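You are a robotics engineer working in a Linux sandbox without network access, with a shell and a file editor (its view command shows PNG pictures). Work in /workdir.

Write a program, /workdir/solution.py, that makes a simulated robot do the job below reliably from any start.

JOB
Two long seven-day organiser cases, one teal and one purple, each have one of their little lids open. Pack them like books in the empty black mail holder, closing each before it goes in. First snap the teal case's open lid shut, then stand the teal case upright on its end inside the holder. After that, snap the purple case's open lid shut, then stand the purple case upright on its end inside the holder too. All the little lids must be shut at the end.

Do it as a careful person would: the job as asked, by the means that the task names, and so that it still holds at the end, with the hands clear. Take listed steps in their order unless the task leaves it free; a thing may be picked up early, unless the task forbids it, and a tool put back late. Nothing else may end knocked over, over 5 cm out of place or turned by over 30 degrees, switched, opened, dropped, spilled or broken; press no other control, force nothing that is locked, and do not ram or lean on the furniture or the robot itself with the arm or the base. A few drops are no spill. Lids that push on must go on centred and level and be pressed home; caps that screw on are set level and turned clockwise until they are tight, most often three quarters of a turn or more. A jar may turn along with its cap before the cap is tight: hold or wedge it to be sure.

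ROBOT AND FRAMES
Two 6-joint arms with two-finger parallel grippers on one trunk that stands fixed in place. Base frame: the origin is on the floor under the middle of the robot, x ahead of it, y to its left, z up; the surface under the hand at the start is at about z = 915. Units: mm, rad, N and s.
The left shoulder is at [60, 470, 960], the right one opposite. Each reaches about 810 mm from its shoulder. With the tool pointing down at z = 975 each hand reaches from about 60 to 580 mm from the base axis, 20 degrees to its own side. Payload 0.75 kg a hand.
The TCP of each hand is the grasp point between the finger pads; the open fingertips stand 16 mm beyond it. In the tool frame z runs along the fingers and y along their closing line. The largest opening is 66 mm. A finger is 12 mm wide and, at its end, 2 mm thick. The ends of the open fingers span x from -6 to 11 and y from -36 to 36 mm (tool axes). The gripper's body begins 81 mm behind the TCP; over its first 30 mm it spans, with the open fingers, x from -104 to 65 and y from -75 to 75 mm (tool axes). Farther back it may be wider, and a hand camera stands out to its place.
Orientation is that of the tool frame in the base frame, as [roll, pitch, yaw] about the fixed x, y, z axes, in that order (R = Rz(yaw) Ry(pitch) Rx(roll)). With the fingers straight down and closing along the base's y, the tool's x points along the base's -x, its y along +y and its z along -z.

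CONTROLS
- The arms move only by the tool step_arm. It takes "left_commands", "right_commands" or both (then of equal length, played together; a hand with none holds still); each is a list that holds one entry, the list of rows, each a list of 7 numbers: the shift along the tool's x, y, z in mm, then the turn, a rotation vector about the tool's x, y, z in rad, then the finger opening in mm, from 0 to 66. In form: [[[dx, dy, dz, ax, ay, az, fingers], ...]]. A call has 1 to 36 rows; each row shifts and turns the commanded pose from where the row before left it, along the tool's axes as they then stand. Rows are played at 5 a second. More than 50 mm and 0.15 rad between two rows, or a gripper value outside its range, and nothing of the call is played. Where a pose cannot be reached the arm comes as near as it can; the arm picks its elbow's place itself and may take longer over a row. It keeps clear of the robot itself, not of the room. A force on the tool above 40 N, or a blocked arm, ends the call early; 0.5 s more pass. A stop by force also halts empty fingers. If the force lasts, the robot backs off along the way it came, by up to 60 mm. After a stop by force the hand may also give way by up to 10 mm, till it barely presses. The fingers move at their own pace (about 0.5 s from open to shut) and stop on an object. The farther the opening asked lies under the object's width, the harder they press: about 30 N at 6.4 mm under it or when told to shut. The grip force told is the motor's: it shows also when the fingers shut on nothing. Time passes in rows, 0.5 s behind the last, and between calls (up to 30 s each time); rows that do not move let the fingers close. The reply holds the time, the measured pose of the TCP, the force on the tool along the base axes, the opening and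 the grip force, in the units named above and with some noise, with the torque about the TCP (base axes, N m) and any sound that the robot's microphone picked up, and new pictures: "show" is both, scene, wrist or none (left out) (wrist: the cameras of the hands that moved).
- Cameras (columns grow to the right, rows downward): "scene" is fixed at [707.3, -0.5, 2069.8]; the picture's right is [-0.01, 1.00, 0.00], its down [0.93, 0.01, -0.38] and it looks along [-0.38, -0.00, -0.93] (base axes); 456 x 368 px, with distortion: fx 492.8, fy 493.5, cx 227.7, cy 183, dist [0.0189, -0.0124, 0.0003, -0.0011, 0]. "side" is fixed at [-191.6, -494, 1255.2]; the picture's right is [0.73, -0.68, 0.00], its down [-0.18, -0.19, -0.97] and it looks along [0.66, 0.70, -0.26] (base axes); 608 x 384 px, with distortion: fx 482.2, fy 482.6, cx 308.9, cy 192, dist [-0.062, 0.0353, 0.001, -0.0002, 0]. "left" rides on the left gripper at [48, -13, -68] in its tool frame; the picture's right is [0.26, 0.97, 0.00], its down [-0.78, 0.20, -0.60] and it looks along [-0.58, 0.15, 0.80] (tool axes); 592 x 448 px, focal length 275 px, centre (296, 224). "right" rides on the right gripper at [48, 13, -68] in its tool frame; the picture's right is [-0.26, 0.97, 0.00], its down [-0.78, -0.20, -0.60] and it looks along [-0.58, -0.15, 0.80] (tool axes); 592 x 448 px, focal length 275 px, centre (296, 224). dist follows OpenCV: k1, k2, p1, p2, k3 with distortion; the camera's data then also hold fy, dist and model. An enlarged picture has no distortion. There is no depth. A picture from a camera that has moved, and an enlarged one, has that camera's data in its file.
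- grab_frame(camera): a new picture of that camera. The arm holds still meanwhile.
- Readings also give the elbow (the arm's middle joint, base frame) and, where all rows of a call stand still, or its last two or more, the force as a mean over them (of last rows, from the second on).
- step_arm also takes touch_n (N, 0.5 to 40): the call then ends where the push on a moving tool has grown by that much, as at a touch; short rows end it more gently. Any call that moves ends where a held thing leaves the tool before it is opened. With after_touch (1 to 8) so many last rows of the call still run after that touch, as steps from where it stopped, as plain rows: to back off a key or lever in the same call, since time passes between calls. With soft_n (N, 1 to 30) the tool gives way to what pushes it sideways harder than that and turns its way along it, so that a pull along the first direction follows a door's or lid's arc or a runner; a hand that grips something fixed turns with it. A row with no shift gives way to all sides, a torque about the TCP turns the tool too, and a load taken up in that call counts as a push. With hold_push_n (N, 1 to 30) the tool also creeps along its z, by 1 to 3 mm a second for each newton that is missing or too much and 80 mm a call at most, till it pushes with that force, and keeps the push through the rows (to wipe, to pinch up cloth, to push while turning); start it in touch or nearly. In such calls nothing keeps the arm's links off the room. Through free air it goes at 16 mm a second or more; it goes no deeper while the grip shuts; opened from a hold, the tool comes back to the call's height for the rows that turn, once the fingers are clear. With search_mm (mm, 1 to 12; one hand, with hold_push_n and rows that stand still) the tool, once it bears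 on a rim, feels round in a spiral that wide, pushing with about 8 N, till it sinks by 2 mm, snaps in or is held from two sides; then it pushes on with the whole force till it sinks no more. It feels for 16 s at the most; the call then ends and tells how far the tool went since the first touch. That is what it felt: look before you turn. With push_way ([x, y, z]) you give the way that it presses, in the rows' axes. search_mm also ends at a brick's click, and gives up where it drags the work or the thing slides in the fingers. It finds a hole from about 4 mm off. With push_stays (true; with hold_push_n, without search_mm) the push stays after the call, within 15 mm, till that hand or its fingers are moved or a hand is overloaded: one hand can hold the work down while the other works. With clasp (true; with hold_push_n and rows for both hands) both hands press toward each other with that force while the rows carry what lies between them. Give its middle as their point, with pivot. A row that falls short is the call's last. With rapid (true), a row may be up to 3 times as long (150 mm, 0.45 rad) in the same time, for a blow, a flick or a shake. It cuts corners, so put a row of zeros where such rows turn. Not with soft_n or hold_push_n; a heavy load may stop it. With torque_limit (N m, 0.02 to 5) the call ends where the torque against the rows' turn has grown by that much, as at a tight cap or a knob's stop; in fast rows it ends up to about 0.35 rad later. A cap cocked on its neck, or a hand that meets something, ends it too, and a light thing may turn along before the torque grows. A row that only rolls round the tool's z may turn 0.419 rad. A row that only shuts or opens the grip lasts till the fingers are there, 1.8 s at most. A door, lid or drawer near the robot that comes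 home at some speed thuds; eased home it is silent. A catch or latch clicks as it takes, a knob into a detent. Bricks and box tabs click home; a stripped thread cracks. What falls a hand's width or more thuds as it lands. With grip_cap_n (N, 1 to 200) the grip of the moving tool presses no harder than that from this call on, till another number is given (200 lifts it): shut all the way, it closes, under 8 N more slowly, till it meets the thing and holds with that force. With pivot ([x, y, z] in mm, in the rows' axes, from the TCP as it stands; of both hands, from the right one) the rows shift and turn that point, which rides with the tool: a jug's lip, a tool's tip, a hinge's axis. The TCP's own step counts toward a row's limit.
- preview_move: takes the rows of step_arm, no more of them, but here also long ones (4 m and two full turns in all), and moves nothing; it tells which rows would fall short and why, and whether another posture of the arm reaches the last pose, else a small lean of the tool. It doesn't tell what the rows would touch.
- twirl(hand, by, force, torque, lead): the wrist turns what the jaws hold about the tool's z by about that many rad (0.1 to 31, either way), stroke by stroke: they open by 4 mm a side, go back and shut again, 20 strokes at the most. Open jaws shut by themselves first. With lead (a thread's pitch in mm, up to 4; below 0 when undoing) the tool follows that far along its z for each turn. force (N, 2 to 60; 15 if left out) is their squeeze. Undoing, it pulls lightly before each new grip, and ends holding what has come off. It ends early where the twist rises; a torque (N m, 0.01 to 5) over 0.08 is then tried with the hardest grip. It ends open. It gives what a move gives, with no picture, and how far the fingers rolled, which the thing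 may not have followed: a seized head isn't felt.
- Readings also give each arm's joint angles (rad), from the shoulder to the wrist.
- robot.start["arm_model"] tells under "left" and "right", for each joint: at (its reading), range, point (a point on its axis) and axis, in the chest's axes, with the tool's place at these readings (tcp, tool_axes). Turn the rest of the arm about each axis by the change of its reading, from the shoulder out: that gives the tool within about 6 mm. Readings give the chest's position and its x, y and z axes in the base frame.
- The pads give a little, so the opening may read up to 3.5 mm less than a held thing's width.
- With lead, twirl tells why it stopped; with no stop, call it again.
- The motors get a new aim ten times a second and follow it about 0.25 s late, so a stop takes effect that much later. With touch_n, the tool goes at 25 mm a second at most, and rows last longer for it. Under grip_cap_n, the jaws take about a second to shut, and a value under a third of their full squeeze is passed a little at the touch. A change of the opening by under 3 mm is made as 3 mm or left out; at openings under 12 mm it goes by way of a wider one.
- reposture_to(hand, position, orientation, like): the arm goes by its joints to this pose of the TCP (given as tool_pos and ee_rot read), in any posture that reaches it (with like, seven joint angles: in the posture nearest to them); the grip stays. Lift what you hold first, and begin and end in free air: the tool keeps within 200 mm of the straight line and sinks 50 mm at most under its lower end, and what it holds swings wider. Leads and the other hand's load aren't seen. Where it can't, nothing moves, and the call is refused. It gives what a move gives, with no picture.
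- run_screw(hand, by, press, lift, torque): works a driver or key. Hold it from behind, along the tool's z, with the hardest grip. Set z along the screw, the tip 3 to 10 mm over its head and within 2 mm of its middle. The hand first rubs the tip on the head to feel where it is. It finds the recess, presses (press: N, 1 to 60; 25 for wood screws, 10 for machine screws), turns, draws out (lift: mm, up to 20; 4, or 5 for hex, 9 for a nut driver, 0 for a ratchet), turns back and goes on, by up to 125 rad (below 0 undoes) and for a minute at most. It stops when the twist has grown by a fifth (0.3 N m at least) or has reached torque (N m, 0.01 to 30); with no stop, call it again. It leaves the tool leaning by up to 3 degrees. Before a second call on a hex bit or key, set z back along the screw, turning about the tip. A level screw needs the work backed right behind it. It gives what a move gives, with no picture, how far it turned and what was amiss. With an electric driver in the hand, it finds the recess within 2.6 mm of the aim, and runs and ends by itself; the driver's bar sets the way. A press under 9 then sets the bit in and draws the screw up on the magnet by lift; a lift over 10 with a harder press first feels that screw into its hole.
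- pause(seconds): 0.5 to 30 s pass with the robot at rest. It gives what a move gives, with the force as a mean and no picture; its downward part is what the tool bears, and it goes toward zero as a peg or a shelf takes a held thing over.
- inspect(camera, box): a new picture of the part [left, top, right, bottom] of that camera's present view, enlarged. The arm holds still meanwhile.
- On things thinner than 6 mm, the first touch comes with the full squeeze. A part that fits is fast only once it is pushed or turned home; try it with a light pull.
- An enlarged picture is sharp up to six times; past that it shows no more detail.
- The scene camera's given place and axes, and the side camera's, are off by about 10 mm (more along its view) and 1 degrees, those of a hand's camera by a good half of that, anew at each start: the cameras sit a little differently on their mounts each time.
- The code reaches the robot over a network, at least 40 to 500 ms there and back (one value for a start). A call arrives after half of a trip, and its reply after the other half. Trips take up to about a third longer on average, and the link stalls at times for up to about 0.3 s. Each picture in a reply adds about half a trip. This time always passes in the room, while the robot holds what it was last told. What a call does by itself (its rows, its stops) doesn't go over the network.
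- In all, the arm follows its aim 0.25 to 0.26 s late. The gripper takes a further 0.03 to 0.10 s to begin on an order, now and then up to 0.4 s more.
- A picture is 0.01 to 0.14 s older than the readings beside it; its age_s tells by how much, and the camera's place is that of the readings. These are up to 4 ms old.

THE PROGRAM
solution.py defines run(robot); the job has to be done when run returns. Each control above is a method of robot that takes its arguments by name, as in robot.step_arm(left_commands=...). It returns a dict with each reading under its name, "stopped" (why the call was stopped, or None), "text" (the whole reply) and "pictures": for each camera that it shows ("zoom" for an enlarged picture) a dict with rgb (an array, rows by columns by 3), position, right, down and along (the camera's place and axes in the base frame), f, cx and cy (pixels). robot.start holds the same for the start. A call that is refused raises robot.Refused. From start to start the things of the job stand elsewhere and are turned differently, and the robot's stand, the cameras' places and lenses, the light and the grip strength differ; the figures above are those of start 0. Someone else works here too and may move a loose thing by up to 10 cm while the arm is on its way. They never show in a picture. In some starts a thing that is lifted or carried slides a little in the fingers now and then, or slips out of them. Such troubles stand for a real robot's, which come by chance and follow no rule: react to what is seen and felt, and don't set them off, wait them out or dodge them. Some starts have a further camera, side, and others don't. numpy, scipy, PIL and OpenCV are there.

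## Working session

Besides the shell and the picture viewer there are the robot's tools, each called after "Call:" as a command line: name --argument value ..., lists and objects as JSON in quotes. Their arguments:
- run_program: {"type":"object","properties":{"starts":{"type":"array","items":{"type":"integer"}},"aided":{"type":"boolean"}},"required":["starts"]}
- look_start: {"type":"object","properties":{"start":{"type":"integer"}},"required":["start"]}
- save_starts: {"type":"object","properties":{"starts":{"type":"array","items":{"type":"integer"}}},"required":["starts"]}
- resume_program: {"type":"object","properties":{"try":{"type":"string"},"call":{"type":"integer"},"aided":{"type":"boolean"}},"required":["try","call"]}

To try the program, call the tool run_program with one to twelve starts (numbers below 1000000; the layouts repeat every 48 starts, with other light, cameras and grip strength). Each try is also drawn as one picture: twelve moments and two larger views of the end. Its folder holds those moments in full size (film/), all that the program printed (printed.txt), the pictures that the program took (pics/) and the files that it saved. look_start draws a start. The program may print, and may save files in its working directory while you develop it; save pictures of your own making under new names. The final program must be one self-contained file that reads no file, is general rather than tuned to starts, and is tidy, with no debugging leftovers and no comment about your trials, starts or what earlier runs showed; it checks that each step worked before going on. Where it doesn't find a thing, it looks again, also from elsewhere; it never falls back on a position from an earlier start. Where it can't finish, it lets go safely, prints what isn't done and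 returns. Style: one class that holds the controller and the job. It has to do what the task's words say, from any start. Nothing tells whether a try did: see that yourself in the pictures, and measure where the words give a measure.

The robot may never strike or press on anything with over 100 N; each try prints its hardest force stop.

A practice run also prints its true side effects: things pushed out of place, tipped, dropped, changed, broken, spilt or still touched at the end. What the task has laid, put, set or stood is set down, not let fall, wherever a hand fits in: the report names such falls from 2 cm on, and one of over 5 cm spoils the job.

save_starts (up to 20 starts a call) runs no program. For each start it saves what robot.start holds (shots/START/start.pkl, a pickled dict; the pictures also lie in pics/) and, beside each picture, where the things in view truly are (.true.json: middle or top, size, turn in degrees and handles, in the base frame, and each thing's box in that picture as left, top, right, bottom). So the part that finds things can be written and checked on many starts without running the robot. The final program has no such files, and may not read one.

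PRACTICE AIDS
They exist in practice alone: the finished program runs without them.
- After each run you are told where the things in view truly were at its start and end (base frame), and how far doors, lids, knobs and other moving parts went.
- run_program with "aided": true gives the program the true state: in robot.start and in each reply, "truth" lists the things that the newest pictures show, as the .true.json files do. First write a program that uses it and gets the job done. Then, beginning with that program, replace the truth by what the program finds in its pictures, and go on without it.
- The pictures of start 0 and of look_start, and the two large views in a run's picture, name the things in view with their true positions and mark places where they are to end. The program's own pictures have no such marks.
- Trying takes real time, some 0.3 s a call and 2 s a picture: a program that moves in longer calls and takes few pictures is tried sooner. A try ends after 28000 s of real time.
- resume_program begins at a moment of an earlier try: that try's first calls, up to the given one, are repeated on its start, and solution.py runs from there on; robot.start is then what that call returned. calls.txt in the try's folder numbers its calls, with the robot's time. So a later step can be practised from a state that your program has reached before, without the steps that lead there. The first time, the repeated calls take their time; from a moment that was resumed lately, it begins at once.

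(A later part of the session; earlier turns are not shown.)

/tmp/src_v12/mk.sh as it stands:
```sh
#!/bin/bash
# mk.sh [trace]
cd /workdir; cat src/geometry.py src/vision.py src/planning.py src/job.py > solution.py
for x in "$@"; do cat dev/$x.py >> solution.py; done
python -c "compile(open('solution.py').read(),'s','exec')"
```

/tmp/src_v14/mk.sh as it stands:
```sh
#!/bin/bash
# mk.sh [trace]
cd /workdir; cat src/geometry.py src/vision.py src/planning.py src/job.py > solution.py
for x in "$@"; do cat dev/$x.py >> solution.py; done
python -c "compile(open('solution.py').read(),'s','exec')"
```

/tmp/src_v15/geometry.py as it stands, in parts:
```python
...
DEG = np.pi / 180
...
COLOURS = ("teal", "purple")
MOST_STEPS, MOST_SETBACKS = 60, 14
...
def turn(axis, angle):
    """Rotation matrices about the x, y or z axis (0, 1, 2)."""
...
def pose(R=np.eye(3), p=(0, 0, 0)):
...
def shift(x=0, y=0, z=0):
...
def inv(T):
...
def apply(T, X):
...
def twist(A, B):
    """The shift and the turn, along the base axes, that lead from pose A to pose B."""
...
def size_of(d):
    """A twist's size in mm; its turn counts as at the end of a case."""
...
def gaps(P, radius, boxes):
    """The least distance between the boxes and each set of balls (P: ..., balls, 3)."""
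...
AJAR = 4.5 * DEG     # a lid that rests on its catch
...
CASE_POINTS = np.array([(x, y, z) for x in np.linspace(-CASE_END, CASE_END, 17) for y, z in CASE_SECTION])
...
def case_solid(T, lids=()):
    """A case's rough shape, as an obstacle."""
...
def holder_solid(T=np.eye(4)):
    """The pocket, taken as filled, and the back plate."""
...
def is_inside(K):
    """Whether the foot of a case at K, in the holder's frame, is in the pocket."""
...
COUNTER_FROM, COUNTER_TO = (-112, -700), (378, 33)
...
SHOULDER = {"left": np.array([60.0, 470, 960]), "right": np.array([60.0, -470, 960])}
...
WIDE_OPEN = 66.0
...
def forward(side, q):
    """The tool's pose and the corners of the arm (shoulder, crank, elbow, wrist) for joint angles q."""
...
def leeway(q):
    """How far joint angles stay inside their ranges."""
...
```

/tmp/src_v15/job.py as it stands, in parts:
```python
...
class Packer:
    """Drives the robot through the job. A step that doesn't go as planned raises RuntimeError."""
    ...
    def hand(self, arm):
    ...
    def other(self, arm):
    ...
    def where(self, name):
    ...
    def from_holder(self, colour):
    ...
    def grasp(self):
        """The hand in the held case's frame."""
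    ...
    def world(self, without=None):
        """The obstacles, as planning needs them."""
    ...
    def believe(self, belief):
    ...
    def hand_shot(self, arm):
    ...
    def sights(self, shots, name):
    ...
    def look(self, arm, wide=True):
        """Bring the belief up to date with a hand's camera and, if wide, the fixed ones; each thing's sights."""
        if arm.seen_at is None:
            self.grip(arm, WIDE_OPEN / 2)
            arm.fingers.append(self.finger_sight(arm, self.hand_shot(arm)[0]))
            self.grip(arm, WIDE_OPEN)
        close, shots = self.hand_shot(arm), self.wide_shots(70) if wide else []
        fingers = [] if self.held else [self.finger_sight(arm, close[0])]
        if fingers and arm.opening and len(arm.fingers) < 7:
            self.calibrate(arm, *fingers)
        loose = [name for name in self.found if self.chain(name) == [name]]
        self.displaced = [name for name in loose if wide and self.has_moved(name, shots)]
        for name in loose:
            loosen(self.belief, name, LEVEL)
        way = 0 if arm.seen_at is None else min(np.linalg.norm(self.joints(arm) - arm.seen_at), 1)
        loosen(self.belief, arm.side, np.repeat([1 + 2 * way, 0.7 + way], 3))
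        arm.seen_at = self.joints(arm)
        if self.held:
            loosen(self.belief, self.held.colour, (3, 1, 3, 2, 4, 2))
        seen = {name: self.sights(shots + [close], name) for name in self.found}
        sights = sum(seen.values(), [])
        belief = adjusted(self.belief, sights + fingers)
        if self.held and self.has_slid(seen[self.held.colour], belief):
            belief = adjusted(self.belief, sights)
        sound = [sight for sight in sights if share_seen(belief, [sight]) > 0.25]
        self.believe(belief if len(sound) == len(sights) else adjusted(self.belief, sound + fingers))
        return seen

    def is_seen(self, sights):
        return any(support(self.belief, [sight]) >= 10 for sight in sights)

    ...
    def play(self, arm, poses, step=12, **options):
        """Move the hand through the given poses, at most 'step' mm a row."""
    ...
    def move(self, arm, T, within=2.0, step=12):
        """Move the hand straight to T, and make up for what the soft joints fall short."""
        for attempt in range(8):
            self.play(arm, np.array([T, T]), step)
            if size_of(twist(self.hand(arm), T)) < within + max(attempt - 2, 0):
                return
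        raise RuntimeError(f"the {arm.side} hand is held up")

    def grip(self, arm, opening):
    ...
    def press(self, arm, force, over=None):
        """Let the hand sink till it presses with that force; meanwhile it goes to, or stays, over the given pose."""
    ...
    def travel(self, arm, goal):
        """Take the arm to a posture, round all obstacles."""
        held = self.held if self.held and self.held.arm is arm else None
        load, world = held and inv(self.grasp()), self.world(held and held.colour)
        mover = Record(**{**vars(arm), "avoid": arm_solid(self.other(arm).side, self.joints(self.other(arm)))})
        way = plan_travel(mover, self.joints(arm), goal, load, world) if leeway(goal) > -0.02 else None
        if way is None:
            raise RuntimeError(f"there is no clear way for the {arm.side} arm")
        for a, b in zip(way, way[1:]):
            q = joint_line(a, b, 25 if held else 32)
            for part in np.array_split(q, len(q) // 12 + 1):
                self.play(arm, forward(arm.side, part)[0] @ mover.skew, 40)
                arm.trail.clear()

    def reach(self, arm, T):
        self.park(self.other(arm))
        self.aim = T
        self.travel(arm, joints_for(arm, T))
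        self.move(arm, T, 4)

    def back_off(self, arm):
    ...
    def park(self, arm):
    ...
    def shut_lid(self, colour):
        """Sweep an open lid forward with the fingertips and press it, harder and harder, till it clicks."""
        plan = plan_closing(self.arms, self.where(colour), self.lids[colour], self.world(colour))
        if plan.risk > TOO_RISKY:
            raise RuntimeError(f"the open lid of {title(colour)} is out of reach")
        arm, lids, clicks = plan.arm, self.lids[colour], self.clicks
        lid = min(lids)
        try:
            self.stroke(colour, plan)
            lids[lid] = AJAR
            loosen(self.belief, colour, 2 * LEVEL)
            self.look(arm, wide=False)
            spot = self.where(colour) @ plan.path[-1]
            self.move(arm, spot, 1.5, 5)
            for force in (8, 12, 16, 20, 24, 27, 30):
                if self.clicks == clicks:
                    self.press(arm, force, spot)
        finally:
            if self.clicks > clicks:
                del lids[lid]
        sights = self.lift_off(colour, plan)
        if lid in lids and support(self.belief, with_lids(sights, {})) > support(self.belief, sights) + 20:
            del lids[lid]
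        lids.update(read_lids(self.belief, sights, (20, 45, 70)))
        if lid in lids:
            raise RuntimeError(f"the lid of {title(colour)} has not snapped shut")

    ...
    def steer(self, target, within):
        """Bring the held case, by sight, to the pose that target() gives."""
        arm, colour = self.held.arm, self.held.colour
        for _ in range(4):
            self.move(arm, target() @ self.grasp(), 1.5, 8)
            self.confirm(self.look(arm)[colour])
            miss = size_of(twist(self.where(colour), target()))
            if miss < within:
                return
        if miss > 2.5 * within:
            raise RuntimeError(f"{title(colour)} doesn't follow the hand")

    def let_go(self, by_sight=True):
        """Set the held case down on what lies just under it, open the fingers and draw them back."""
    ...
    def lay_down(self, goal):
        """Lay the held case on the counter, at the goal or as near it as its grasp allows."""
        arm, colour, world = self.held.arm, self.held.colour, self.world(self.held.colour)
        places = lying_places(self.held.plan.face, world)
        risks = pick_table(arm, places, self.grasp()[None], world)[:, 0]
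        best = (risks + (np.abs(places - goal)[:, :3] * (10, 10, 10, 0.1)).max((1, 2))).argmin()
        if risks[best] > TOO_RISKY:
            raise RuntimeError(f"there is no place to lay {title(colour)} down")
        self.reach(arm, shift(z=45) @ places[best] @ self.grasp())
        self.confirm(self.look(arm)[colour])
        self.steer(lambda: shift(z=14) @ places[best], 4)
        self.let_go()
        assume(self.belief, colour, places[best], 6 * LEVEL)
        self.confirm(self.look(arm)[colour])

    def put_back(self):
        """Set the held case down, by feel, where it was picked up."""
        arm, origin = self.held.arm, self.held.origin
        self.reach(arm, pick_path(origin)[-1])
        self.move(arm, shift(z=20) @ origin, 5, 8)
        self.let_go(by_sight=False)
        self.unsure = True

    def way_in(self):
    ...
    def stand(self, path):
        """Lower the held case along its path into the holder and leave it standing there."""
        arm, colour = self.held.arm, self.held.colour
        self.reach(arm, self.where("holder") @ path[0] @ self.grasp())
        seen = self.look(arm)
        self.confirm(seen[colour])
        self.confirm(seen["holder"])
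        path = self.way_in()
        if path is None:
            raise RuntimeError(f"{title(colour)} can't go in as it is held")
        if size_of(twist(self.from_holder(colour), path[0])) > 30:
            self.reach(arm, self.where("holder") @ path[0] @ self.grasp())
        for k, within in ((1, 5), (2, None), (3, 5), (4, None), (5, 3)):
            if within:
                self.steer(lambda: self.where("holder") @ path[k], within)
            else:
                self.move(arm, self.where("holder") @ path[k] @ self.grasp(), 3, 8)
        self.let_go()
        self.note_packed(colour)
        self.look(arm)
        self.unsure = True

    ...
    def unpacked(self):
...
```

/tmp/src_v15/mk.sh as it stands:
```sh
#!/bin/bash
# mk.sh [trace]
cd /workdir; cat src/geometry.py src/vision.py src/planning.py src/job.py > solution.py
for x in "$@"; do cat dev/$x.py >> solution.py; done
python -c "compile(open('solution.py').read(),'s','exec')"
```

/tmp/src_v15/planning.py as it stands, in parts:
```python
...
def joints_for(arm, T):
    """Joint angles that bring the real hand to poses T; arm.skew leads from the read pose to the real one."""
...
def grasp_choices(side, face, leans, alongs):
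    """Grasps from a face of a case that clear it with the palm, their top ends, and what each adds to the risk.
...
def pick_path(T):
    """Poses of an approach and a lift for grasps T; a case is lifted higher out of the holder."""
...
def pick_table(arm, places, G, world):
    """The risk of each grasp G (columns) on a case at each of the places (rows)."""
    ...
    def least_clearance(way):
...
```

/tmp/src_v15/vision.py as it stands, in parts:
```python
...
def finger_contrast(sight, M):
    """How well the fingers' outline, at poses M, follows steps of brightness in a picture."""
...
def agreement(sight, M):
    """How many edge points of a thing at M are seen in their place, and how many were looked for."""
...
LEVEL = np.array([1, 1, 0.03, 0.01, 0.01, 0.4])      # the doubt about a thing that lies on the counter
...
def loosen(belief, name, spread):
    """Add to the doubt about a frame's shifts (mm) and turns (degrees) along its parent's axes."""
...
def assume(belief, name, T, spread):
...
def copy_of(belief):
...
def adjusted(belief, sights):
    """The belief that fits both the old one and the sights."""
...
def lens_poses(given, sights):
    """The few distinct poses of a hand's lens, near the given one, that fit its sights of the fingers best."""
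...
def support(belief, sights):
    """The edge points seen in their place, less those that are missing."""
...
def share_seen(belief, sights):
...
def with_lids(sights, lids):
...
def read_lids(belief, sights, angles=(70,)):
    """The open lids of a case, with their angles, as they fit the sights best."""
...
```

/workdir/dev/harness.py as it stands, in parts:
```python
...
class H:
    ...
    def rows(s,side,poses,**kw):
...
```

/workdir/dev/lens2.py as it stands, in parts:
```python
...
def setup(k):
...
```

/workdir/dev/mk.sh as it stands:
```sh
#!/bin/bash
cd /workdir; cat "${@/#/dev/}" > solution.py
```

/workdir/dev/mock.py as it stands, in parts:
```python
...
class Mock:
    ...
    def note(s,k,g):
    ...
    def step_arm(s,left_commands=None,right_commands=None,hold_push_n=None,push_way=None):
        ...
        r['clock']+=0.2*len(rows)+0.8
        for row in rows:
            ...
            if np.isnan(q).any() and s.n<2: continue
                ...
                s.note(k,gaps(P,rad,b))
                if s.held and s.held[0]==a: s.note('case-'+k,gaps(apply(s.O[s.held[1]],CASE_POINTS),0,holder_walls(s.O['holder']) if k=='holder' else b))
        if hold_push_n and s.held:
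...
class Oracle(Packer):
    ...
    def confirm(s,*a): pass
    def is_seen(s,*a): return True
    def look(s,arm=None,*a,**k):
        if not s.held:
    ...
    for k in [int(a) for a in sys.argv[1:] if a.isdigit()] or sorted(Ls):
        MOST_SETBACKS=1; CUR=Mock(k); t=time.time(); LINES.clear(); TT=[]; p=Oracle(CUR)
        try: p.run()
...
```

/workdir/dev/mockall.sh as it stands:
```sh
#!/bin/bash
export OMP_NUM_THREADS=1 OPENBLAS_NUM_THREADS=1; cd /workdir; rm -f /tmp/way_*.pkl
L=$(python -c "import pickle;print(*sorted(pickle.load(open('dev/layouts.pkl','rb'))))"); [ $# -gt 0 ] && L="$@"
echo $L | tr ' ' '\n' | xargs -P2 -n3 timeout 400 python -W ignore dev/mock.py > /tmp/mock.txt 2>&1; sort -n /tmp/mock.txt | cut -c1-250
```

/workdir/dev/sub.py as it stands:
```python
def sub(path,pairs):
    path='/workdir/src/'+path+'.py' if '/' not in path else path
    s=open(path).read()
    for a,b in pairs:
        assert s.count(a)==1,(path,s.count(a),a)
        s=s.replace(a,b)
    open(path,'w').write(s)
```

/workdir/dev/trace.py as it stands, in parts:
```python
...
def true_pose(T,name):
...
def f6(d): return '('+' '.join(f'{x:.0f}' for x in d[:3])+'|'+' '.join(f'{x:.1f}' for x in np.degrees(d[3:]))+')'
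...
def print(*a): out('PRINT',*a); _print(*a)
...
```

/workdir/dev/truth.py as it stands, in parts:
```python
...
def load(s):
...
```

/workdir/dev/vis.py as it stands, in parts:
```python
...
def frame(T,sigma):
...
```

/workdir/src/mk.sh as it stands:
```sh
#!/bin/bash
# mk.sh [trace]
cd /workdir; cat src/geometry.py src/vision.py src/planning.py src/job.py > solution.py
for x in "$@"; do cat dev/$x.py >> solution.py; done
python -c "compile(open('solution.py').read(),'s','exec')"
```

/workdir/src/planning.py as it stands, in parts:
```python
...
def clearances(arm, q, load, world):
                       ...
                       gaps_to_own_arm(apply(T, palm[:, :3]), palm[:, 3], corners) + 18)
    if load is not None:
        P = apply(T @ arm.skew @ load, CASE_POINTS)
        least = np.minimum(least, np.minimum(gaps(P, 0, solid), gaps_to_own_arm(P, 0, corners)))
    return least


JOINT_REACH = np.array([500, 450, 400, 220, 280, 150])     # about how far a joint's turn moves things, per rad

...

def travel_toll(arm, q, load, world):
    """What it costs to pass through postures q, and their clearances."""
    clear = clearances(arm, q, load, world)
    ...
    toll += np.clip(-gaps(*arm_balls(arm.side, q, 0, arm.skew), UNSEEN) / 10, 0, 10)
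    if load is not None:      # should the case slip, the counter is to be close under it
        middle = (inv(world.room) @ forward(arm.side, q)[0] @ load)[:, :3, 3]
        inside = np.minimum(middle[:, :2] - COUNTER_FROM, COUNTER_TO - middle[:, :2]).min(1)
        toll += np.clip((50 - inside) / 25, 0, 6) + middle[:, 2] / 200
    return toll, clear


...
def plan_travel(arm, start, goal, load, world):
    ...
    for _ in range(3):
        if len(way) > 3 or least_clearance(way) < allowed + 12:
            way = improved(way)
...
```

```bash
cd /workdir; export OMP_NUM_THREADS=1 OPENBLAS_NUM_THREADS=1; sed -i 's/01\[24\]_/01[245]_/' dev/lensdata.py; python dev/lensdata.py; sed -n '1,/if __name__/p' dev/lens2.py | cut -c1-260
cat > dev/lens4.py <<'E'
# sequential lens calibration against a reference from all sights
exec(open('/workdir/dev/lens2.py').read().split("if __name__")[0])
sp=(1.5,1.5,2,.4,.4,.4); N='left lens'
def fits(b,L0,use):
    out=[]
    for T in lens_poses(L0,use):
        g=copy_of(b); assume(g,N,T,sp); f=adjusted(g,use); out.append((T,f))
    return out
for k in list(D)[int(sys.argv[1])::2]:
    b,L0,S=setup(k); wide=[s for s in S if s.opening>20][:8]; R={}
    for n in range(3,len(wide)+1):
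        use=wide[:n]; F=fits(b,L0,use)
        R[n]=[(twist(L0,T)[:3],twist(L0,f.pose[N])[:3],[finger_contrast(s,inv(T)[None])[0] for s in use],[finger_contrast(s,inv(f.pose[N])[None])[0] for s in use],[agreement(s,inv(f.pose[N]))[0] for s in use]) for T,f in F]
    pickle.dump(R,open(f'/tmp/l4_{k}.pkl','wb'))
E
rm -f /tmp/l4_*; (timeout 550 python dev/lens4.py 0 & timeout 550 python dev/lens4.py 1; wait); ls /tmp/l4_* | wc -l
```

```text
46
import sys,os,pickle
os.environ['REPLAY']='1'
exec(''.join(open(f'/workdir/src/{f}.py').read() for f in('geometry','vision','planning','job'))+open('/workdir/dev/trace.py').read())
D=pickle.load(open('/tmp/lensdata.pkl','rb'))
def setup(k):
    rot,pos,L=D[k]; L0=inv(pose(Rotation.from_euler('xyz',rot).as_matrix(),pos))@make_view(L[0][2]).T
    b=blank_belief(); b.cov=np.eye(len(b.cov))*1e-2; assume(b,'left lens',L0,(4,4,5,.4,.4,.4))
    S=[Record(name='left lens',lids={},opening=w,view=make_view(p),eye=['left lens'],thing=[],depth=np.full(p['rgb'].shape[:2],1e4,np.float32)) for n,w,p in L]
    return b,L0,S
if __name__=='__main__':
46
```

```bash
cd /workdir; cat > dev/lens5.py <<'E'
import glob,pickle,numpy as np
np.set_printoptions(precision=1,suppress=True,linewidth=200)
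crit={'seen':lambda c:(sum(c[4]),c[1]),'con':lambda c:(sum(c[2]),c[0]),'conF':lambda c:(sum(c[3]),c[1]),'con>F':lambda c:(sum(c[2]),c[1]),'sq':lambda c:(np.sum(np.square(c[3])),c[1]),'max':lambda c:(max(c[3])+0.2*sum(c[3]),c[1])}
bad={k:[] for k in crit}
for f in sorted(glob.glob('/tmp/l4_*')):
    R=pickle.load(open(f,'rb')); k=f[8:-4].replace('_start','s')
    est={m:np.array([max((g(c) for c in R[n]),key=lambda x:x[0])[1] for n in R]) for m,g in crit.items()}
    ref=np.median(np.vstack(list(est.values())),0)
    for m in crit:
        e=np.linalg.norm(est[m]-ref,axis=1)
        if e.max()>2: bad[m].append(f'{k}{e.round().astype(int)}')
for m in bad: print(m,len(bad[m]),*bad[m])
R=pickle.load(open('/tmp/l4_15_start277r.pkl','rb'))
for n in (3,5,7):
    for c in R[n]: print(n,c[0],c[1],(100*np.array(c[2])).astype(int),(100*np.array(c[3])).astype(int),np.array(c[4],int))
E
python dev/lens5.py
```

```text
seen 2 4s171r[ 0 15  0  0  0  0] 5s277r[ 0  0 12  0  9  9]
con 3 2s115l[7 7 1 1 1 1] 2s136l[1 2 1 1 1 1] 4s60r[1 1 1 1 1 7]
conF 1 2s99r[0 0 7 0 0 7]
con>F 2 2s115l[6 6 0 0 0 0] 4s60r[0 0 0 0 0 7]
sq 0
max 0Traceback (most recent call last):
  File "/workdir/dev/lens5.py", line 13, in <module>
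    R=pickle.load(open('/tmp/l4_15_start277r.pkl','rb'))
                  ~~~~^^^^^^^^^^^^^^^^^^^^^^^^^^^^^^^^^
FileNotFoundError: [Errno 2] No such file or directory: '/tmp/l4_15_start277r.pkl'
```

```bash
cd /workdir; export OMP_NUM_THREADS=1 OPENBLAS_NUM_THREADS=1; python - <<'E'
import glob,pickle,numpy as np
m=[]
for f in sorted(glob.glob('/tmp/l4_*')):
    R=pickle.load(open(f,'rb')); w=9
    for n,C in R.items():
        sc=np.array([np.sum(np.square(c[3])) for c in C]); b=sc.argmax()
        w=min([w]+[sc[b]/s for s,c in zip(sc,C) if np.linalg.norm(c[1]-C[b][1])>3])
    m.append(round(float(w),2))
print(sorted(m))
import sys; sys.path.insert(0,'dev')
from sub import sub
sub('vision',[('''def identify(belief, sights, places, spread):
    """Of the places where a thing may be, the one best borne out, with the belief and the open lids there."""
    name, results = sights[0].name, []
    for T in places:
        guess = copy_of(belief)
        assume(guess, name, T, spread)
        fitted = adjusted(guess, with_lids(sights, {}))
        lids = read_lids(fitted, sights) if name in COLOURS else {}
''','''def refitted(belief, sights, T, spread):
    """The belief that fits the sights of a thing which is taken to be near T."""
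    guess = copy_of(belief)
    assume(guess, sights[0].name, T, spread)
    return adjusted(guess, with_lids(sights, {}))


def identify(belief, sights, places, spread):
    """Of the places where a thing may be, the one best borne out, with the belief and the open lids there."""
    results = []
    for T in places:
        fitted = refitted(belief, sights, T, spread)
        lids = read_lids(fitted, sights) if sights[0].name in COLOURS else {}
''')])
sub('job',[('''        arm.fingers.append(sight)
        best = identify(self.belief, arm.fingers, lens_poses(arm.lens, arm.fingers), (1.5, 1.5, 2, 0.4, 0.4, 0.4))
        if arm.seen_at is None or best.score > support(self.belief, arm.fingers) + 20:
            loosen(best.belief, arm.side, (3, 3, 3, 0, 0, 0))
            self.believe(best.belief)
''','''        def merit(belief):      # sights against a bright background count most
            return sum(finger_contrast(one, inv(belief.pose[one.name])[None])[0] ** 2 for one in arm.fingers)

        arm.fingers.append(sight)
        best = max((refitted(self.belief, arm.fingers, T, (1.5, 1.5, 2, 0.4, 0.4, 0.4))
                    for T in lens_poses(arm.lens, arm.fingers)), key=merit)
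        if arm.seen_at is None or merit(best) > 1.25 * merit(self.belief):
            loosen(best, arm.side, (3, 3, 3, 0, 0, 0))
            self.believe(best)
''')])
E
grep -v '^ *\(found\)' runs/015_start277/trace.txt >/dev/null; python dev/calls.py 015_start277 66 78 | cut -c1-200
```

```text
[1.0, 1.05, 1.12, 1.14, 1.15, 1.18, 1.23, 1.26, 1.27, 1.29, 1.29, 1.3, 1.31, 1.34, 1.36, 1.36, 1.4, 1.4, 1.4, 1.42, 1.43, 1.46, 1.46, 1.55, 1.56, 1.62, 1.63, 1.63, 1.63, 1.64, 1.64, 1.64, 1.66, 1.67, 1.67, 1.89, 1.92, 1.92, 1.94, 1.99, 2.18, 2.45, 2.49, 2.54, 2.65, 3.27]
66 r 2 sum [ 1.7  0.8 -1.1] [ 0.   0.4 -0.1] -> [333.3, 16.4, 982.8] [1.154, 0.672, 0.0, 0.845, -0.269, 1.51, -2.098] F [8.5, 21.9, 2.6] w 0.0   
67 r 17 sum [-10.   56.3  28.7] [-0.3 -0.2  0.1] -> [338.3, -40.1, 962.7] [1.098, 0.461, 0.0, 1.271, -0.272, 1.281, -2.094] F [10.3, 20.9, 5.8] w 0.0   
68 r 6 sum [-7.8 -0.6 21.1] [-1.9 -1.2 -0.6] -> [338.3, -40.6, 962.3] [1.098, 0.456, 0.0, 1.283, -0.278, 1.269, -2.091] F [0.2, 0.2, 10.3] w 0.0   
69 r 4 sum [-0.7 -0.7  4.2] [-0.5 -0.7  0.1] -> [338.4, -40.4, 961.9] [1.098, 0.459, 0.0, 1.279, -0.278, 1.272, -2.089] F [-4.8, -10.0, 9.2] w 0.0   
70 r 4 sum [-4.8  2.2  9. ] [-1.  -0.9 -0.3] -> [338.3, -40.7, 959.8] [1.098, 0.463, 0.0, 1.279, -0.279, 1.274, -2.087] F [-3.4, -5.6, 15.3] w 0.0   click
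71 r 2 sum [-1.4 -0.8  4.3] [-0.  -0.4 -0.3] -> [338.4, -40.7, 959.7] [1.098, 0.463, 0.0, 1.279, -0.279, 1.274, -2.089] F [0.3, 1.0, 22.7] w 0.0   
72 r 2 sum [-1.9 -0.1  4.1] [-0.3 -0.5 -0.1] -> [338.5, -40.7, 959.6] [1.098, 0.463, 0.0, 1.279, -0.278, 1.274, -2.089] F [1.3, 5.9, 28.2] w 0.0   
73 r 2 sum [-2.1  0.1  4. ] [-0.3 -0.6 -0.1] -> [338.7, -40.7, 959.5] [1.096, 0.463, 0.0, 1.279, -0.274, 1.272, -2.094] F [-4.7, -6.4, 25.8] w 0.0   
74 grab_frame right
75 r 6 sum [  2.    3.9 -10.3] [1.5 0.5 0.8] -> [338.7, -41.1, 959.6] [1.089, 0.452, 0.0, 1.293, -0.257, 1.255, -2.094] F [8.3, 17.8, 24.4] w 0.0   
76 r 3 sum [-3.1  2.8  5.8] [-1.1  0.  -0.6] -> [338.6, -41.5, 959.7] [1.091, 0.447, 0.0, 1.306, -0.265, 1.243, -2.094] F [6.5, 15.3, 27.4] w 0.0   
77 r 6 sum [-5.8  4.  16.6] [-2.4 -1.6 -0.3] -> [338.4, -41.7, 960.1] [1.093, 0.445, 0.0, 1.307, -0.265, 1.243, -2.094] F [-3.2, -4.7, 2.0] w 0.0  stopped in row 3 (right hand): the force on the tool 
78 r 8 sum [ 21.    0.3 -68.2] [1.4 1.  0.5] -> [338.7, -42.8, 1015.2] [1.093, 0.424, 0.0, 1.155, -0.258, 1.412, -2.136] F [-1.5, -1.8, -8.8] w 0.0   
```

```bash
cd /workdir; export OMP_NUM_THREADS=1 OPENBLAS_NUM_THREADS=1; python - <<'E'
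import sys; sys.path.insert(0,'dev')
from sub import sub
sub('planning',[('''def travel_toll(arm, q, load, world):
''','''def swing_clearances(T, load, world):
    """How far a case held by hands at T stays from the holder and what stands in it, should it swing down a bit."""
    (x, _, z), down = load[:3, 3], -T[:, 2, :3]
    swing = np.clip(np.arctan2(z * down[:, 0] - x * down[:, 2], x * down[:, 0] + z * down[:, 2]), -35 * DEG, 35 * DEG)
    K = T[:, None] @ pose(turn(1, swing[:, None] * (0, 0.5, 1))) @ load
    return gaps(apply(K, CASE_POINTS.reshape(-1, 6, 3)[::2].reshape(-1, 3)), 0, world.holder + world.standing).min(1)


def travel_toll(arm, q, load, world):
'''),
('''    if load is not None:      # should the case slip, the counter is to be close under it
        middle = (inv(world.room) @ forward(arm.side, q)[0] @ load)[:, :3, 3]
        inside = np.minimum(middle[:, :2] - COUNTER_FROM, COUNTER_TO - middle[:, :2]).min(1)
        toll += np.clip((50 - inside) / 25, 0, 6) + middle[:, 2] / 200
''','''    if load is not None:
        T = forward(arm.side, q)[0] @ arm.skew
        middle = (inv(world.room) @ T @ load)[:, :3, 3]
        inside = np.minimum(middle[:, :2] - COUNTER_FROM, COUNTER_TO - middle[:, :2]).min(1)
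        toll += np.clip((50 - inside) / 25, 0, 6) + middle[:, 2] / 200      # should it slip, the counter is to catch it
        toll += np.exp((35 - np.maximum(swing_clearances(T, load, world), 0)) / 9)
'''),
("        if len(way) > 3 or least_clearance(way) < allowed + 12:","        if load is not None or len(way) > 3 or least_clearance(way) < allowed + 12:"),
])
sub('job',[("merit(best) > 1.25 *","merit(best) > 1.1 *"),
('''        """Take the arm to a posture, round all obstacles."""
''','''        """Take the arm to a posture, round all obstacles; whether it got there. It halts if its load slides."""
'''),
('''            for part in np.array_split(q, len(q) // 12 + 1):
                self.play(arm, forward(arm.side, part)[0] @ mover.skew, 40)
                arm.trail.clear()

    def reach(self, arm, T):
        self.park(self.other(arm))
        self.aim = T
        self.travel(arm, joints_for(arm, T))
        self.move(arm, T, 4)
''','''            for part in np.array_split(q, len(q) // (5 if held else 12) + 1):
                self.play(arm, forward(arm.side, part)[0] @ mover.skew, 40)
                arm.trail.clear()
                if held and not self.still_holds(load):
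                    return False
        return True

    def reach(self, arm, T):
        """Take the hand to a pose; whether it got there."""
        self.park(self.other(arm))
        self.aim = T
        arrived = self.travel(arm, joints_for(arm, T))
        if arrived:
            self.move(arm, T, 4)
        return arrived
'''),
('''    def is_seen(self, sights):''','''    def still_holds(self, load):
        """Whether the hand's camera shows the held case still at 'load' in the tool frame."""
        arm, colour = self.held.arm, self.held.colour
        if share_seen(self.belief, self.sights([self.hand_shot(arm)], colour)) < 0.55:
            self.look(arm)
        return size_of(twist(load, inv(self.grasp()))) < 14

    def is_seen(self, sights):'''),
('''        self.reach(arm, shift(z=45) @ places[best] @ self.grasp())
''','''        if not self.reach(arm, shift(z=45) @ places[best] @ self.grasp()):
            return
'''),
('''        self.reach(arm, pick_path(origin)[-1])
        self.move(arm, shift(z=20) @ origin, 5, 8)
        self.let_go(by_sight=False)
        self.unsure = True
''','''        if self.reach(arm, pick_path(origin)[-1]):
            self.let_go(by_sight=False)
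            self.unsure = True
'''),
('''        self.reach(arm, self.where("holder") @ path[0] @ self.grasp())
        seen = self.look(arm)
''','''        if not self.reach(arm, self.where("holder") @ path[0] @ self.grasp()):
            return
        seen = self.look(arm)
'''),
('''        if size_of(twist(self.from_holder(colour), path[0])) > 30:
            self.reach(arm, self.where("holder") @ path[0] @ self.grasp())
''','''        far = size_of(twist(self.from_holder(colour), path[0])) > 30
        if far and not self.reach(arm, self.where("holder") @ path[0] @ self.grasp()):
            return
'''),
('''        for attempt in range(8):
            self.play(arm, np.array([T, T]), step)
            if size_of(twist(self.hand(arm), T)) < within + max(attempt - 2, 0):
''','''        clicks = self.clicks
        for attempt in range(8):
            self.play(arm, np.array([T, T]), step)
            if size_of(twist(self.hand(arm), T)) < within + max(attempt - 2, 0) or self.clicks > clicks:
'''),
('''            lids[lid] = AJAR
            loosen(self.belief, colour, 2 * LEVEL)
            self.look(arm, wide=False)
            spot = self.where(colour) @ plan.path[-1]
            self.move(arm, spot, 1.5, 5)
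            for force in (8, 12, 16, 20, 24, 27, 30):
                if self.clicks == clicks:
                    self.press(arm, force, spot)
''','''            lids[lid] = AJAR
            loosen(self.belief, colour, 2 * LEVEL)
            self.look(arm, wide=False)
            spot = self.where(colour) @ plan.path[-1]
            if self.clicks == clicks:
                self.move(arm, spot, 1.5, 5)
            for force in (8, 12, 16, 20, 24, 27, 30):
                if self.clicks == clicks:
                    self.press(arm, force, spot)
'''),
('''        if self.held:
            self.put_back()
        for arm in self.arms:
            self.park(arm)
''','''        for _ in range(4):
            if self.held:
                self.put_back()
        for arm in self.arms:
            self.park(arm)
'''),
])
sub('dev/mock.py',[("    def is_seen(s,*a): return True","    def is_seen(s,*a): return True\n    def still_holds(s,*a): return True"),
("                if s.held and s.held[0]==a: s.note('case-'","                if s.held and s.held[0]==a and k=='holder' and len(rows)<6 and np.abs(rows[:,:3]).max()>9: s.note('swing',swing_clearances(T[None],s.held[2],Record(holder=b,standing=[]))[0])\n                if s.held and s.held[0]==a: s.note('case-'")])
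E
grep -n "def let_go" -A16 src/job.py | head -20; timeout 560 dev/mockall.sh 27 37 0 35 16 10
```

```text
548:    def let_go(self, by_sight=True):
549-        """Set the held case down on what lies just under it, open the fingers and draw them back."""
550-        arm, colour, start = self.held.arm, self.held.colour, self.hand(self.held.arm)
551-        for step in range(4):
552-            before = self.hand(arm)[2, 3]
553-            self.press(arm, 2, start)
554-            if step and before - self.hand(arm)[2, 3] < 1.5:
555-                break
556-        T = self.where(colour)
557-        if by_sight and height_of(T) > FLOOR + 12:
558-            raise RuntimeError(f"{title(colour)} has not come down")
559-        self.held = None
560-        assume(self.belief, colour, T, (4, 4, 2, 2, 2, 3))
561-        arm.trail = [self.hand(arm) @ shift(z=-50)]
562-        self.grip(arm, WIDE_OPEN)
563-        self.move(arm, arm.trail[0], 10, 6)
564-        arm.trail.clear()
0 2 t=184 cpu 16 travel 3 0.2r 1.2r 0.3r 0.5r {} 
10 2 t=326 cpu 49 travel 12 0.0lD 1.1l 7.4lM 5.4rM 3.5r 1.8l 2.3r {'case-holder': (6, 163)} 
16 2 t=277 cpu 34 travel 9 0.2l 8.2lM 5.9l 0.6r 7.4rM 6.0r {'swing': (7, 34), 'case-holder': (5, 136), 'holder': (4, 145)} 
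27 2 t=256 cpu 30 travel 5 0.0rD 0.8r 0.0rD 9.1r 2.0r 1.0r {'holder': (2, 63)} ['the teal case has not followed the fingers']
35 2 t=181 cpu 21 travel 7 0.1r 0.6r 1.8r 1.5r {} 
37 2 t=230 cpu 32 travel 6 0.0rD 0.8l 1.0r 0.3r 0.7r {} 
```

```bash
cd /workdir; export OMP_NUM_THREADS=1 OPENBLAS_NUM_THREADS=1; python - <<'E'
import sys; sys.path.insert(0,'dev')
from sub import sub
sub('job',[('''            self.let_go(by_sight=False)
''','''            self.move(arm, shift(z=20) @ origin, 5, 8)
            self.let_go(by_sight=False)
'''),
("origin=self.hand(arm), setbacks=0)","origin=self.hand(arm), mishaps=0)"),
("        if self.held.setbacks > 1:","        if self.held.mishaps >= MOST_MISHAPS:"),
("                self.held.setbacks += 1","                self.held.mishaps += 3"),
('''                if held and not self.still_holds(load):
''','''                if held and not self.still_holds(load):
                    held.mishaps += 1
'''),
('''        setbacks = 0
        for _ in range(MOST_STEPS):
            setbacks += not self.attempt(self.go_on)
            if setbacks > MOST_SETBACKS or not (self.unsure or self.unpacked()):
                break
''','''        for _ in range(MOST_STEPS):
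            self.attempt(self.go_on)
            stuck = len(self.setbacks) > MOST_SETBACKS or self.setbacks[-5:] == self.setbacks[-1:] * 5 != []
            if stuck or not (self.unsure or self.unpacked()):
                break
'''),
('''            print("setback:", trouble)
''','''            print("setback:", trouble)
            self.setbacks.append(str(trouble))
'''),
('''        self.clicks = 0
''','''        self.setbacks = []
        self.clicks = 0
'''),
])
sub('geometry',[("MOST_STEPS, MOST_SETBACKS = 60, 14\n","MOST_STEPS, MOST_SETBACKS = 60, 14\nMOST_MISHAPS = 7     # with a case in the fingers, before it is put back: a slide counts one, a setback three\n")])
E
cat > dev/jumps.py <<'E'
import sys,os,pickle,glob
os.environ['REPLAY']='1'
exec(''.join(open(f'/workdir/src/{f}.py').read() for f in('geometry','vision','planning','job'))+open('/workdir/dev/trace.py').read())
for run in sorted(sum((glob.glob('/workdir/runs/%s*'%a) for a in sys.argv[1:]),[])):
    try: s,log=pickle.load(open(run+'/log.pkl','rb'))
    except Exception: continue
    last={}; t=[]; now=s
    for i,(n,kw,r) in enumerate([('step_arm',0,s)]+log):
        if n=='step_arm': before,now=now,r
        for c in ('holder',)+COLOURS:
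            K=true_pose(r.get('truth') or [],c)
            if K is None: continue
            if c in last and size_of(twist(last[c],K))>15:
                d=min(gaps(np.array([x[a+'_tool_pos']]),0,holder_solid(T) if c=='holder' else case_solid(T)) for a in SHOULDER for x in (before,now) for T in (K,last[c]))
                if d>30: t.append(f'#{i} {c} {f6(twist(last[c],K))} d{d:.0f}')
            last[c]=K
    if t: print(run[14:],'; '.join(t[:5]))
E
python dev/jumps.py 01 | cut -c1-300
```

```text
015_start267 #33 purple (-4 -15 -0|-0.1 -0.1 -4.8) d73; #200 holder (-6 19 0|0.0 0.0 14.0) d95; #200 teal (-10 10 -0|0.0 0.0 15.1) d93; #201 holder (2 21 0|0.0 0.0 4.0) d105; #201 teal (1 90 -27|-40.6 3.0 8.2) d108
```

```bash
cd /workdir; export OMP_NUM_THREADS=1 OPENBLAS_NUM_THREADS=1; cat > dev/mkfaults.py <<'E'
# mkfaults.py layout:fault ... -> dev/faults.py
import sys,pickle,numpy as np
L=pickle.load(open('/workdir/dev/layouts.pkl','rb'))
keys={k:[round(float(x)) for c in('teal','purple','holder') for x in L[k]['O'][c][:2,3]] for k in L}
F=dict((int(a.split(':')[0]),a.split(':')[1]) for a in sys.argv[1:])
open('/workdir/dev/faults.py','w').write(f'KEYS={keys}\nFAULTS={F}\n'+'''
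def fault_of(s):
    if not hasattr(s,'fault'):
        P=[true_pose(s.robot.start.get('truth') or [],c) for c in('teal','purple','holder')]
        x=np.concatenate([T[:2,3] if T is not None else [np.nan]*2 for T in P]); k=min(KEYS,key=lambda k: np.nansum(np.abs(x-KEYS[k]))); s.fault=FAULTS.get(k,''); out('FAULT',k,s.fault)
    return s.fault
def once(s,name):
    if fault_of(s)==name: s.fault='done'; out('INJECT',name,s.robot.n); return True
_shut=Packer.shut_lid
def shut_lid(s,c):
    way=1 if once(s,'side1') else -1 if once(s,'side3') else 0
    if not way: return _shut(s,c)
    K=s.where(c); arm=s.arms[1]; G,_,risk=grasp_choices(arm.side,0,(0,),(68,)); R=shift(z=45)@K@pose(turn(0,-way*62*DEG))
    r=risk+pick_table(arm,K[None],G,s.world(c))[0]+np.where(leeway(joints_for(arm,R@G))>0.05,0,99); G=G[r.argmin()]
    s.reach(arm,K@G@shift(z=-55)); s.look(arm); s.move(arm,s.where(c)@G@shift(z=-34),1.5); s.move(arm,s.where(c)@G,step=6); s.grip(arm,0)
    s.move(arm,shift(z=60)@s.hand(arm),6); s.move(arm,R@G,6); s.move(arm,shift(z=-12)@R@G,4); s.grip(arm,WIDE_OPEN); s.move(arm,s.hand(arm)@shift(z=-45),8); s.move(arm,shift(z=70)@s.hand(arm),8); arm.trail.clear(); s.unsure=True
Packer.shut_lid=shut_lid
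_sh=Packer.still_holds
def still_holds(s,load):
    s.parts=getattr(s,'parts',0)+1
    if s.parts==2 and once(s,'drop'):
        arm=s.held.arm; s.grip(arm,WIDE_OPEN); s.grip(arm,0)
    r=_sh(s,load)
    if not r: out('   HALT #%d'%s.robot.n)
    return r
Packer.still_holds=still_holds
_lg=Packer.let_go
def let_go(s,*a,**k):
    if is_inside(s.from_holder(s.held.colour)) and once(s,'lean'):
        arm=s.held.arm; H=s.where('holder'); K=s.from_holder(s.held.colour); P=H@shift(K[0,3],0,20)
        s.move(arm,shift(z=8)@P@pose(turn(1,-np.sign(K[0,3])*24*DEG))@inv(P)@s.hand(arm),4,8)
    return _lg(s,*a,**k)
Packer.let_go=let_go
_reach=Packer.reach
def reach(s,arm,T):
    if not s.held and s.clicks and once(s,'case'):
        K=s.where('teal'); D=shift(35,-25)@K@pose(turn(2,20*DEG))@inv(K); s.belief.pose['teal']=D@K; T=D@T
    if s.held and once(s,'holder'):
        s.corner=s.where('holder'); D=shift(-45,-25); s.belief.pose['holder']=D@s.corner; T=D@T
    return _reach(s,arm,T)
Packer.reach=reach
''')
E
python dev/mkfaults.py 9:side1 13:drop 14:lean 18:case 20:holder 21:side3; src/mk.sh trace faults; python - <<'E'
import pickle,numpy as np
L=pickle.load(open('/workdir/dev/layouts.pkl','rb'))
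for k in (9,13,14,18,20,21): print(k,[np.round(L[k]['O'][c][:2,3]).tolist() for c in('teal','purple','holder')])
E
sed "s#open('/workdir/dev/trace.py').read())#open('/workdir/dev/trace.py').read()+open('/workdir/dev/faults.py').read())#; s/    def still_holds(s,\*a): return True/    def still_holds(s,*a): return True/" dev/mock.py > /tmp/mockf.py; echo 9 14 21 20 | tr ' ' '\n' | xargs -P2 -n2 timeout 400 python -W ignore /tmp/mockf.py | cut -c1-300;  sed "s#open('/workdir/dev/trace.py').read())#open('/workdir/dev/trace.py').read()+open('/workdir/dev/faults.py').read())#" dev/replay.py > /tmp/replayf.py; timeout 300 python /tmp/replayf.py 015_start275 130 | grep -v '^ *\(move\|press\|found\|lens\)' | cut -c1-110 | tail -8
```

```text
9 [[455.0, -62.0], [378.0, -166.0], [375.0, 70.0]]
13 [[400.0, -20.0], [463.0, -122.0], [375.0, 120.0]]
14 [[475.0, -108.0], [366.0, -224.0], [375.0, 20.0]]
18 [[381.0, -156.0], [381.0, -273.0], [375.0, -30.0]]
20 [[392.0, -104.0], [409.0, -220.0], [375.0, 20.0]]
21 [[464.0, -115.0], [374.0, -198.0], [375.0, 20.0]]
21 2 t=204 cpu 22 travel 7 1.6r 1.1r -0.0r 0.5r {} 
9 2 t=219 cpu 25 travel 8 0.2r 3.9rM 0.8r 0.4r 0.5r {} 
20 2 t=193 cpu 22 travel 7 1.4r 1.1r 0.1r 0.8r {} 
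14 2 t=185 cpu 24 travel 8 1.1r 0.9r -0.0r 0.7r {} 
PRINT setback: the teal case has slipped out of the fingers
setback: the teal case has slipped out of the fingers
back_off  #104 t=198
survey  #107 t=201
shut_lid purple #123 t=224
  stroke 0s right risk 0.2 z[ 0.  0. -1.] x[-0.5  0.9  0. ] at [ 69.5 -17.6  53. ] 
   look #131 h:54/145,143/158,0/0 t:2/20,82/130,0/0 p:100/133,166/201,22/22 skew(-2 -4 -0|1.7 -1.8 -0.4) eh(0 
   look #129 h:0/0 t:0/0 p:170/192 skew(-1 5 -1|3.7 1.7 -0.7) eh(2 8 0|0.2 0.3 0.4) et(8 8 -2|-2.1 8.1 7.9) ep
```

```bash
cd /workdir; export OMP_NUM_THREADS=1 OPENBLAS_NUM_THREADS=1; sed -i "s/CUR=Mock(k); t=time.time(); LINES.clear(); TT=\[\]; p=Oracle(CUR)/CUR=Mock(k); t=time.time(); LINES.clear(); TT=[]; p=Oracle(CUR); p.fault=FAULTS.get(k,'')/" /tmp/mockf.py; echo 9 14 21 20 18 | tr ' ' '\n' | xargs -P2 -n1 timeout 400 python -W ignore /tmp/mockf.py v | grep -v '^ *\(q[0-9]\|stroke\|slots\|plan_\|move\)' | cut -c1-200 | tr '\n' ';' | sed 's/ #[0-9]* t=[0-9]*//g'
```

```text
survey ;INJECT side1 6;survey ;take teal;PRINT setback: there is no safe grasp on the teal case;survey ;take teal;PRINT setback: there is no safe grasp on the teal case;survey ;PRINT not done: a lid of the teal case is open;PRINT not done: the teal case doesn't stand in the holder;PRINT not done: a lid of the purple case is open;PRINT not done: the purple case doesn't stand in the holder;9 0 t=57 cpu 15 travel 0 1199.9l 1199.9l {'holder': (-13, 16)} ['not done: a lid of the purple case is open', 'not done: a lid of the teal case is open', "not done: the purple case doesn't stand in th;survey ;shut_lid teal;take teal;stand ;INJECT lean 42;let_go ;survey ;shut_lid purple;take purple;PRINT setback: there is no safe grasp on the purple case;survey ;take purple;PRINT setback: there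 is no safe grasp on the purple case;survey ;PRINT not done: the purple case doesn't stand in the holder;14 1 t=138 cpu 21 travel 8 1.1r 0.9r -0.0r {} ["not done: the purple case doesn't stand in the holder", 'there is no safe grasp on the purple case'];survey ;INJECT side3 9;survey ;take teal;PRINT setback: there is no safe grasp on the teal case;survey ;take teal;PRINT setback: there is no safe grasp on the teal case;survey ;PRINT not done: a lid of the teal case is open;PRINT not done: the teal case doesn't stand in the holder;PRINT not done: a lid of the purple case is open;PRINT not done: the purple case doesn't stand in the holder;21 0 t=54 cpu 19 travel 1 61.2rM 61.2rM {'room': (-35, 22)} ['not done: a lid of the purple case is open', 'not done: a lid of the teal case is open', "not done: the purple case doesn't stand in the h;survey ;shut_lid teal;take teal;stand ;INJECT holder 33;let_go ;survey ;shut_lid purple;take purple;stand ;let_go ;survey ;20 2 t=194 cpu 24 travel 8 1.4r 1.1r 0.1r 0.5r {'case-holder': (4, 48)} ;survey ;shut_lid teal;take teal;INJECT case 18;stand ;let_go ;survey ;shut_lid purple;take purple;stand ;let_go ;survey ;18 2 t=199 cpu 23 travel 6 0.8r 1.0r 0.1r 0.7r {} ;
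```

```bash
cd /workdir; export OMP_NUM_THREADS=1 OPENBLAS_NUM_THREADS=1; python - <<'E'
import pickle,numpy as np
exec(open('/workdir/src/geometry.py').read())
L=pickle.load(open('/workdir/dev/layouts.pkl','rb'))
for k in (0,4,6,9,13,14,18,20,21,22,25,29,30,31,32,34,36,41,43,44,47):
    K=inv(L[k]['O']['holder'])@L[k]['O']['teal']; print(k,K[:2,3].round().astype(int).tolist(),round(np.degrees(np.arctan2(K[1,0],K[0,0]))),end='; ')
E
```

```text
0 [10, -154] 166; 4 [-23, -139] 24; 6 [120, -147] -17; 9 [80, -132] 163; 13 [25, -140] -180; 14 [100, -128] 15; 18 [6, -126] 7; 20 [17, -124] -11; 21 [89, -135] -6; 22 [-2, -154] -7; 25 [143, -116] 10; 29 [-11, -179] -4; 30 [-9, -148] -174; 31 [125, -95] 170; 32 [-5, -185] -179; 34 [-2, -165] 176; 36 [-3, -128] -171; 41 [32, -125] -170; 43 [10, -122] -170; 44 [0, -154] -177; 47 [48, -112] -179; 
```

```bash
cd /workdir; export OMP_NUM_THREADS=1 OPENBLAS_NUM_THREADS=1; python dev/mkfaults.py 41:side1 13:drop 14:lean 21:case 20:holder 18:side3; src/mk.sh trace faults; echo 41 18 | tr ' ' '\n' | xargs -P2 -n1 timeout 400 python -W ignore /tmp/mockf.py | cut -c1-100; rm -rf /tmp/src_v16; cp -r src /tmp/src_v16
```

```text
18 0 t=94 cpu 15 travel 0 1.1r 1.2r {'room': (3, 15)} ['not done: a lid of the purple case is open',
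41 0 t=98 cpu 16 travel 1 1.5r 1.6r {'room': (-32, 18)} ['not done: a lid of the purple case is open
```

```bash
cd /workdir; export OMP_NUM_THREADS=1 OPENBLAS_NUM_THREADS=1; python dev/mkfaults.py 36:side1 43:side1 47:side1 13:drop 14:lean 21:case 20:holder 18:side3; src/mk.sh trace faults; echo 36 43 47 | tr ' ' '\n' | xargs -P2 -n1 timeout 400 python -W ignore /tmp/mockf.py | cut -c1-80
```

```text
43 0 t=95 cpu 10 travel 1 1.7r 1.8r {'holder': (8, 12), 'room': (-11, 17), 'swin
36 0 t=94 cpu 17 travel 1 1.5r 1.5r {'room': (5, 15)} ['not done: a lid of the p
47 0 t=99 cpu 17 travel 1 4.4r 5.4r {'holder': (-12, 11), 'room': (-12, 17)} ['n
```

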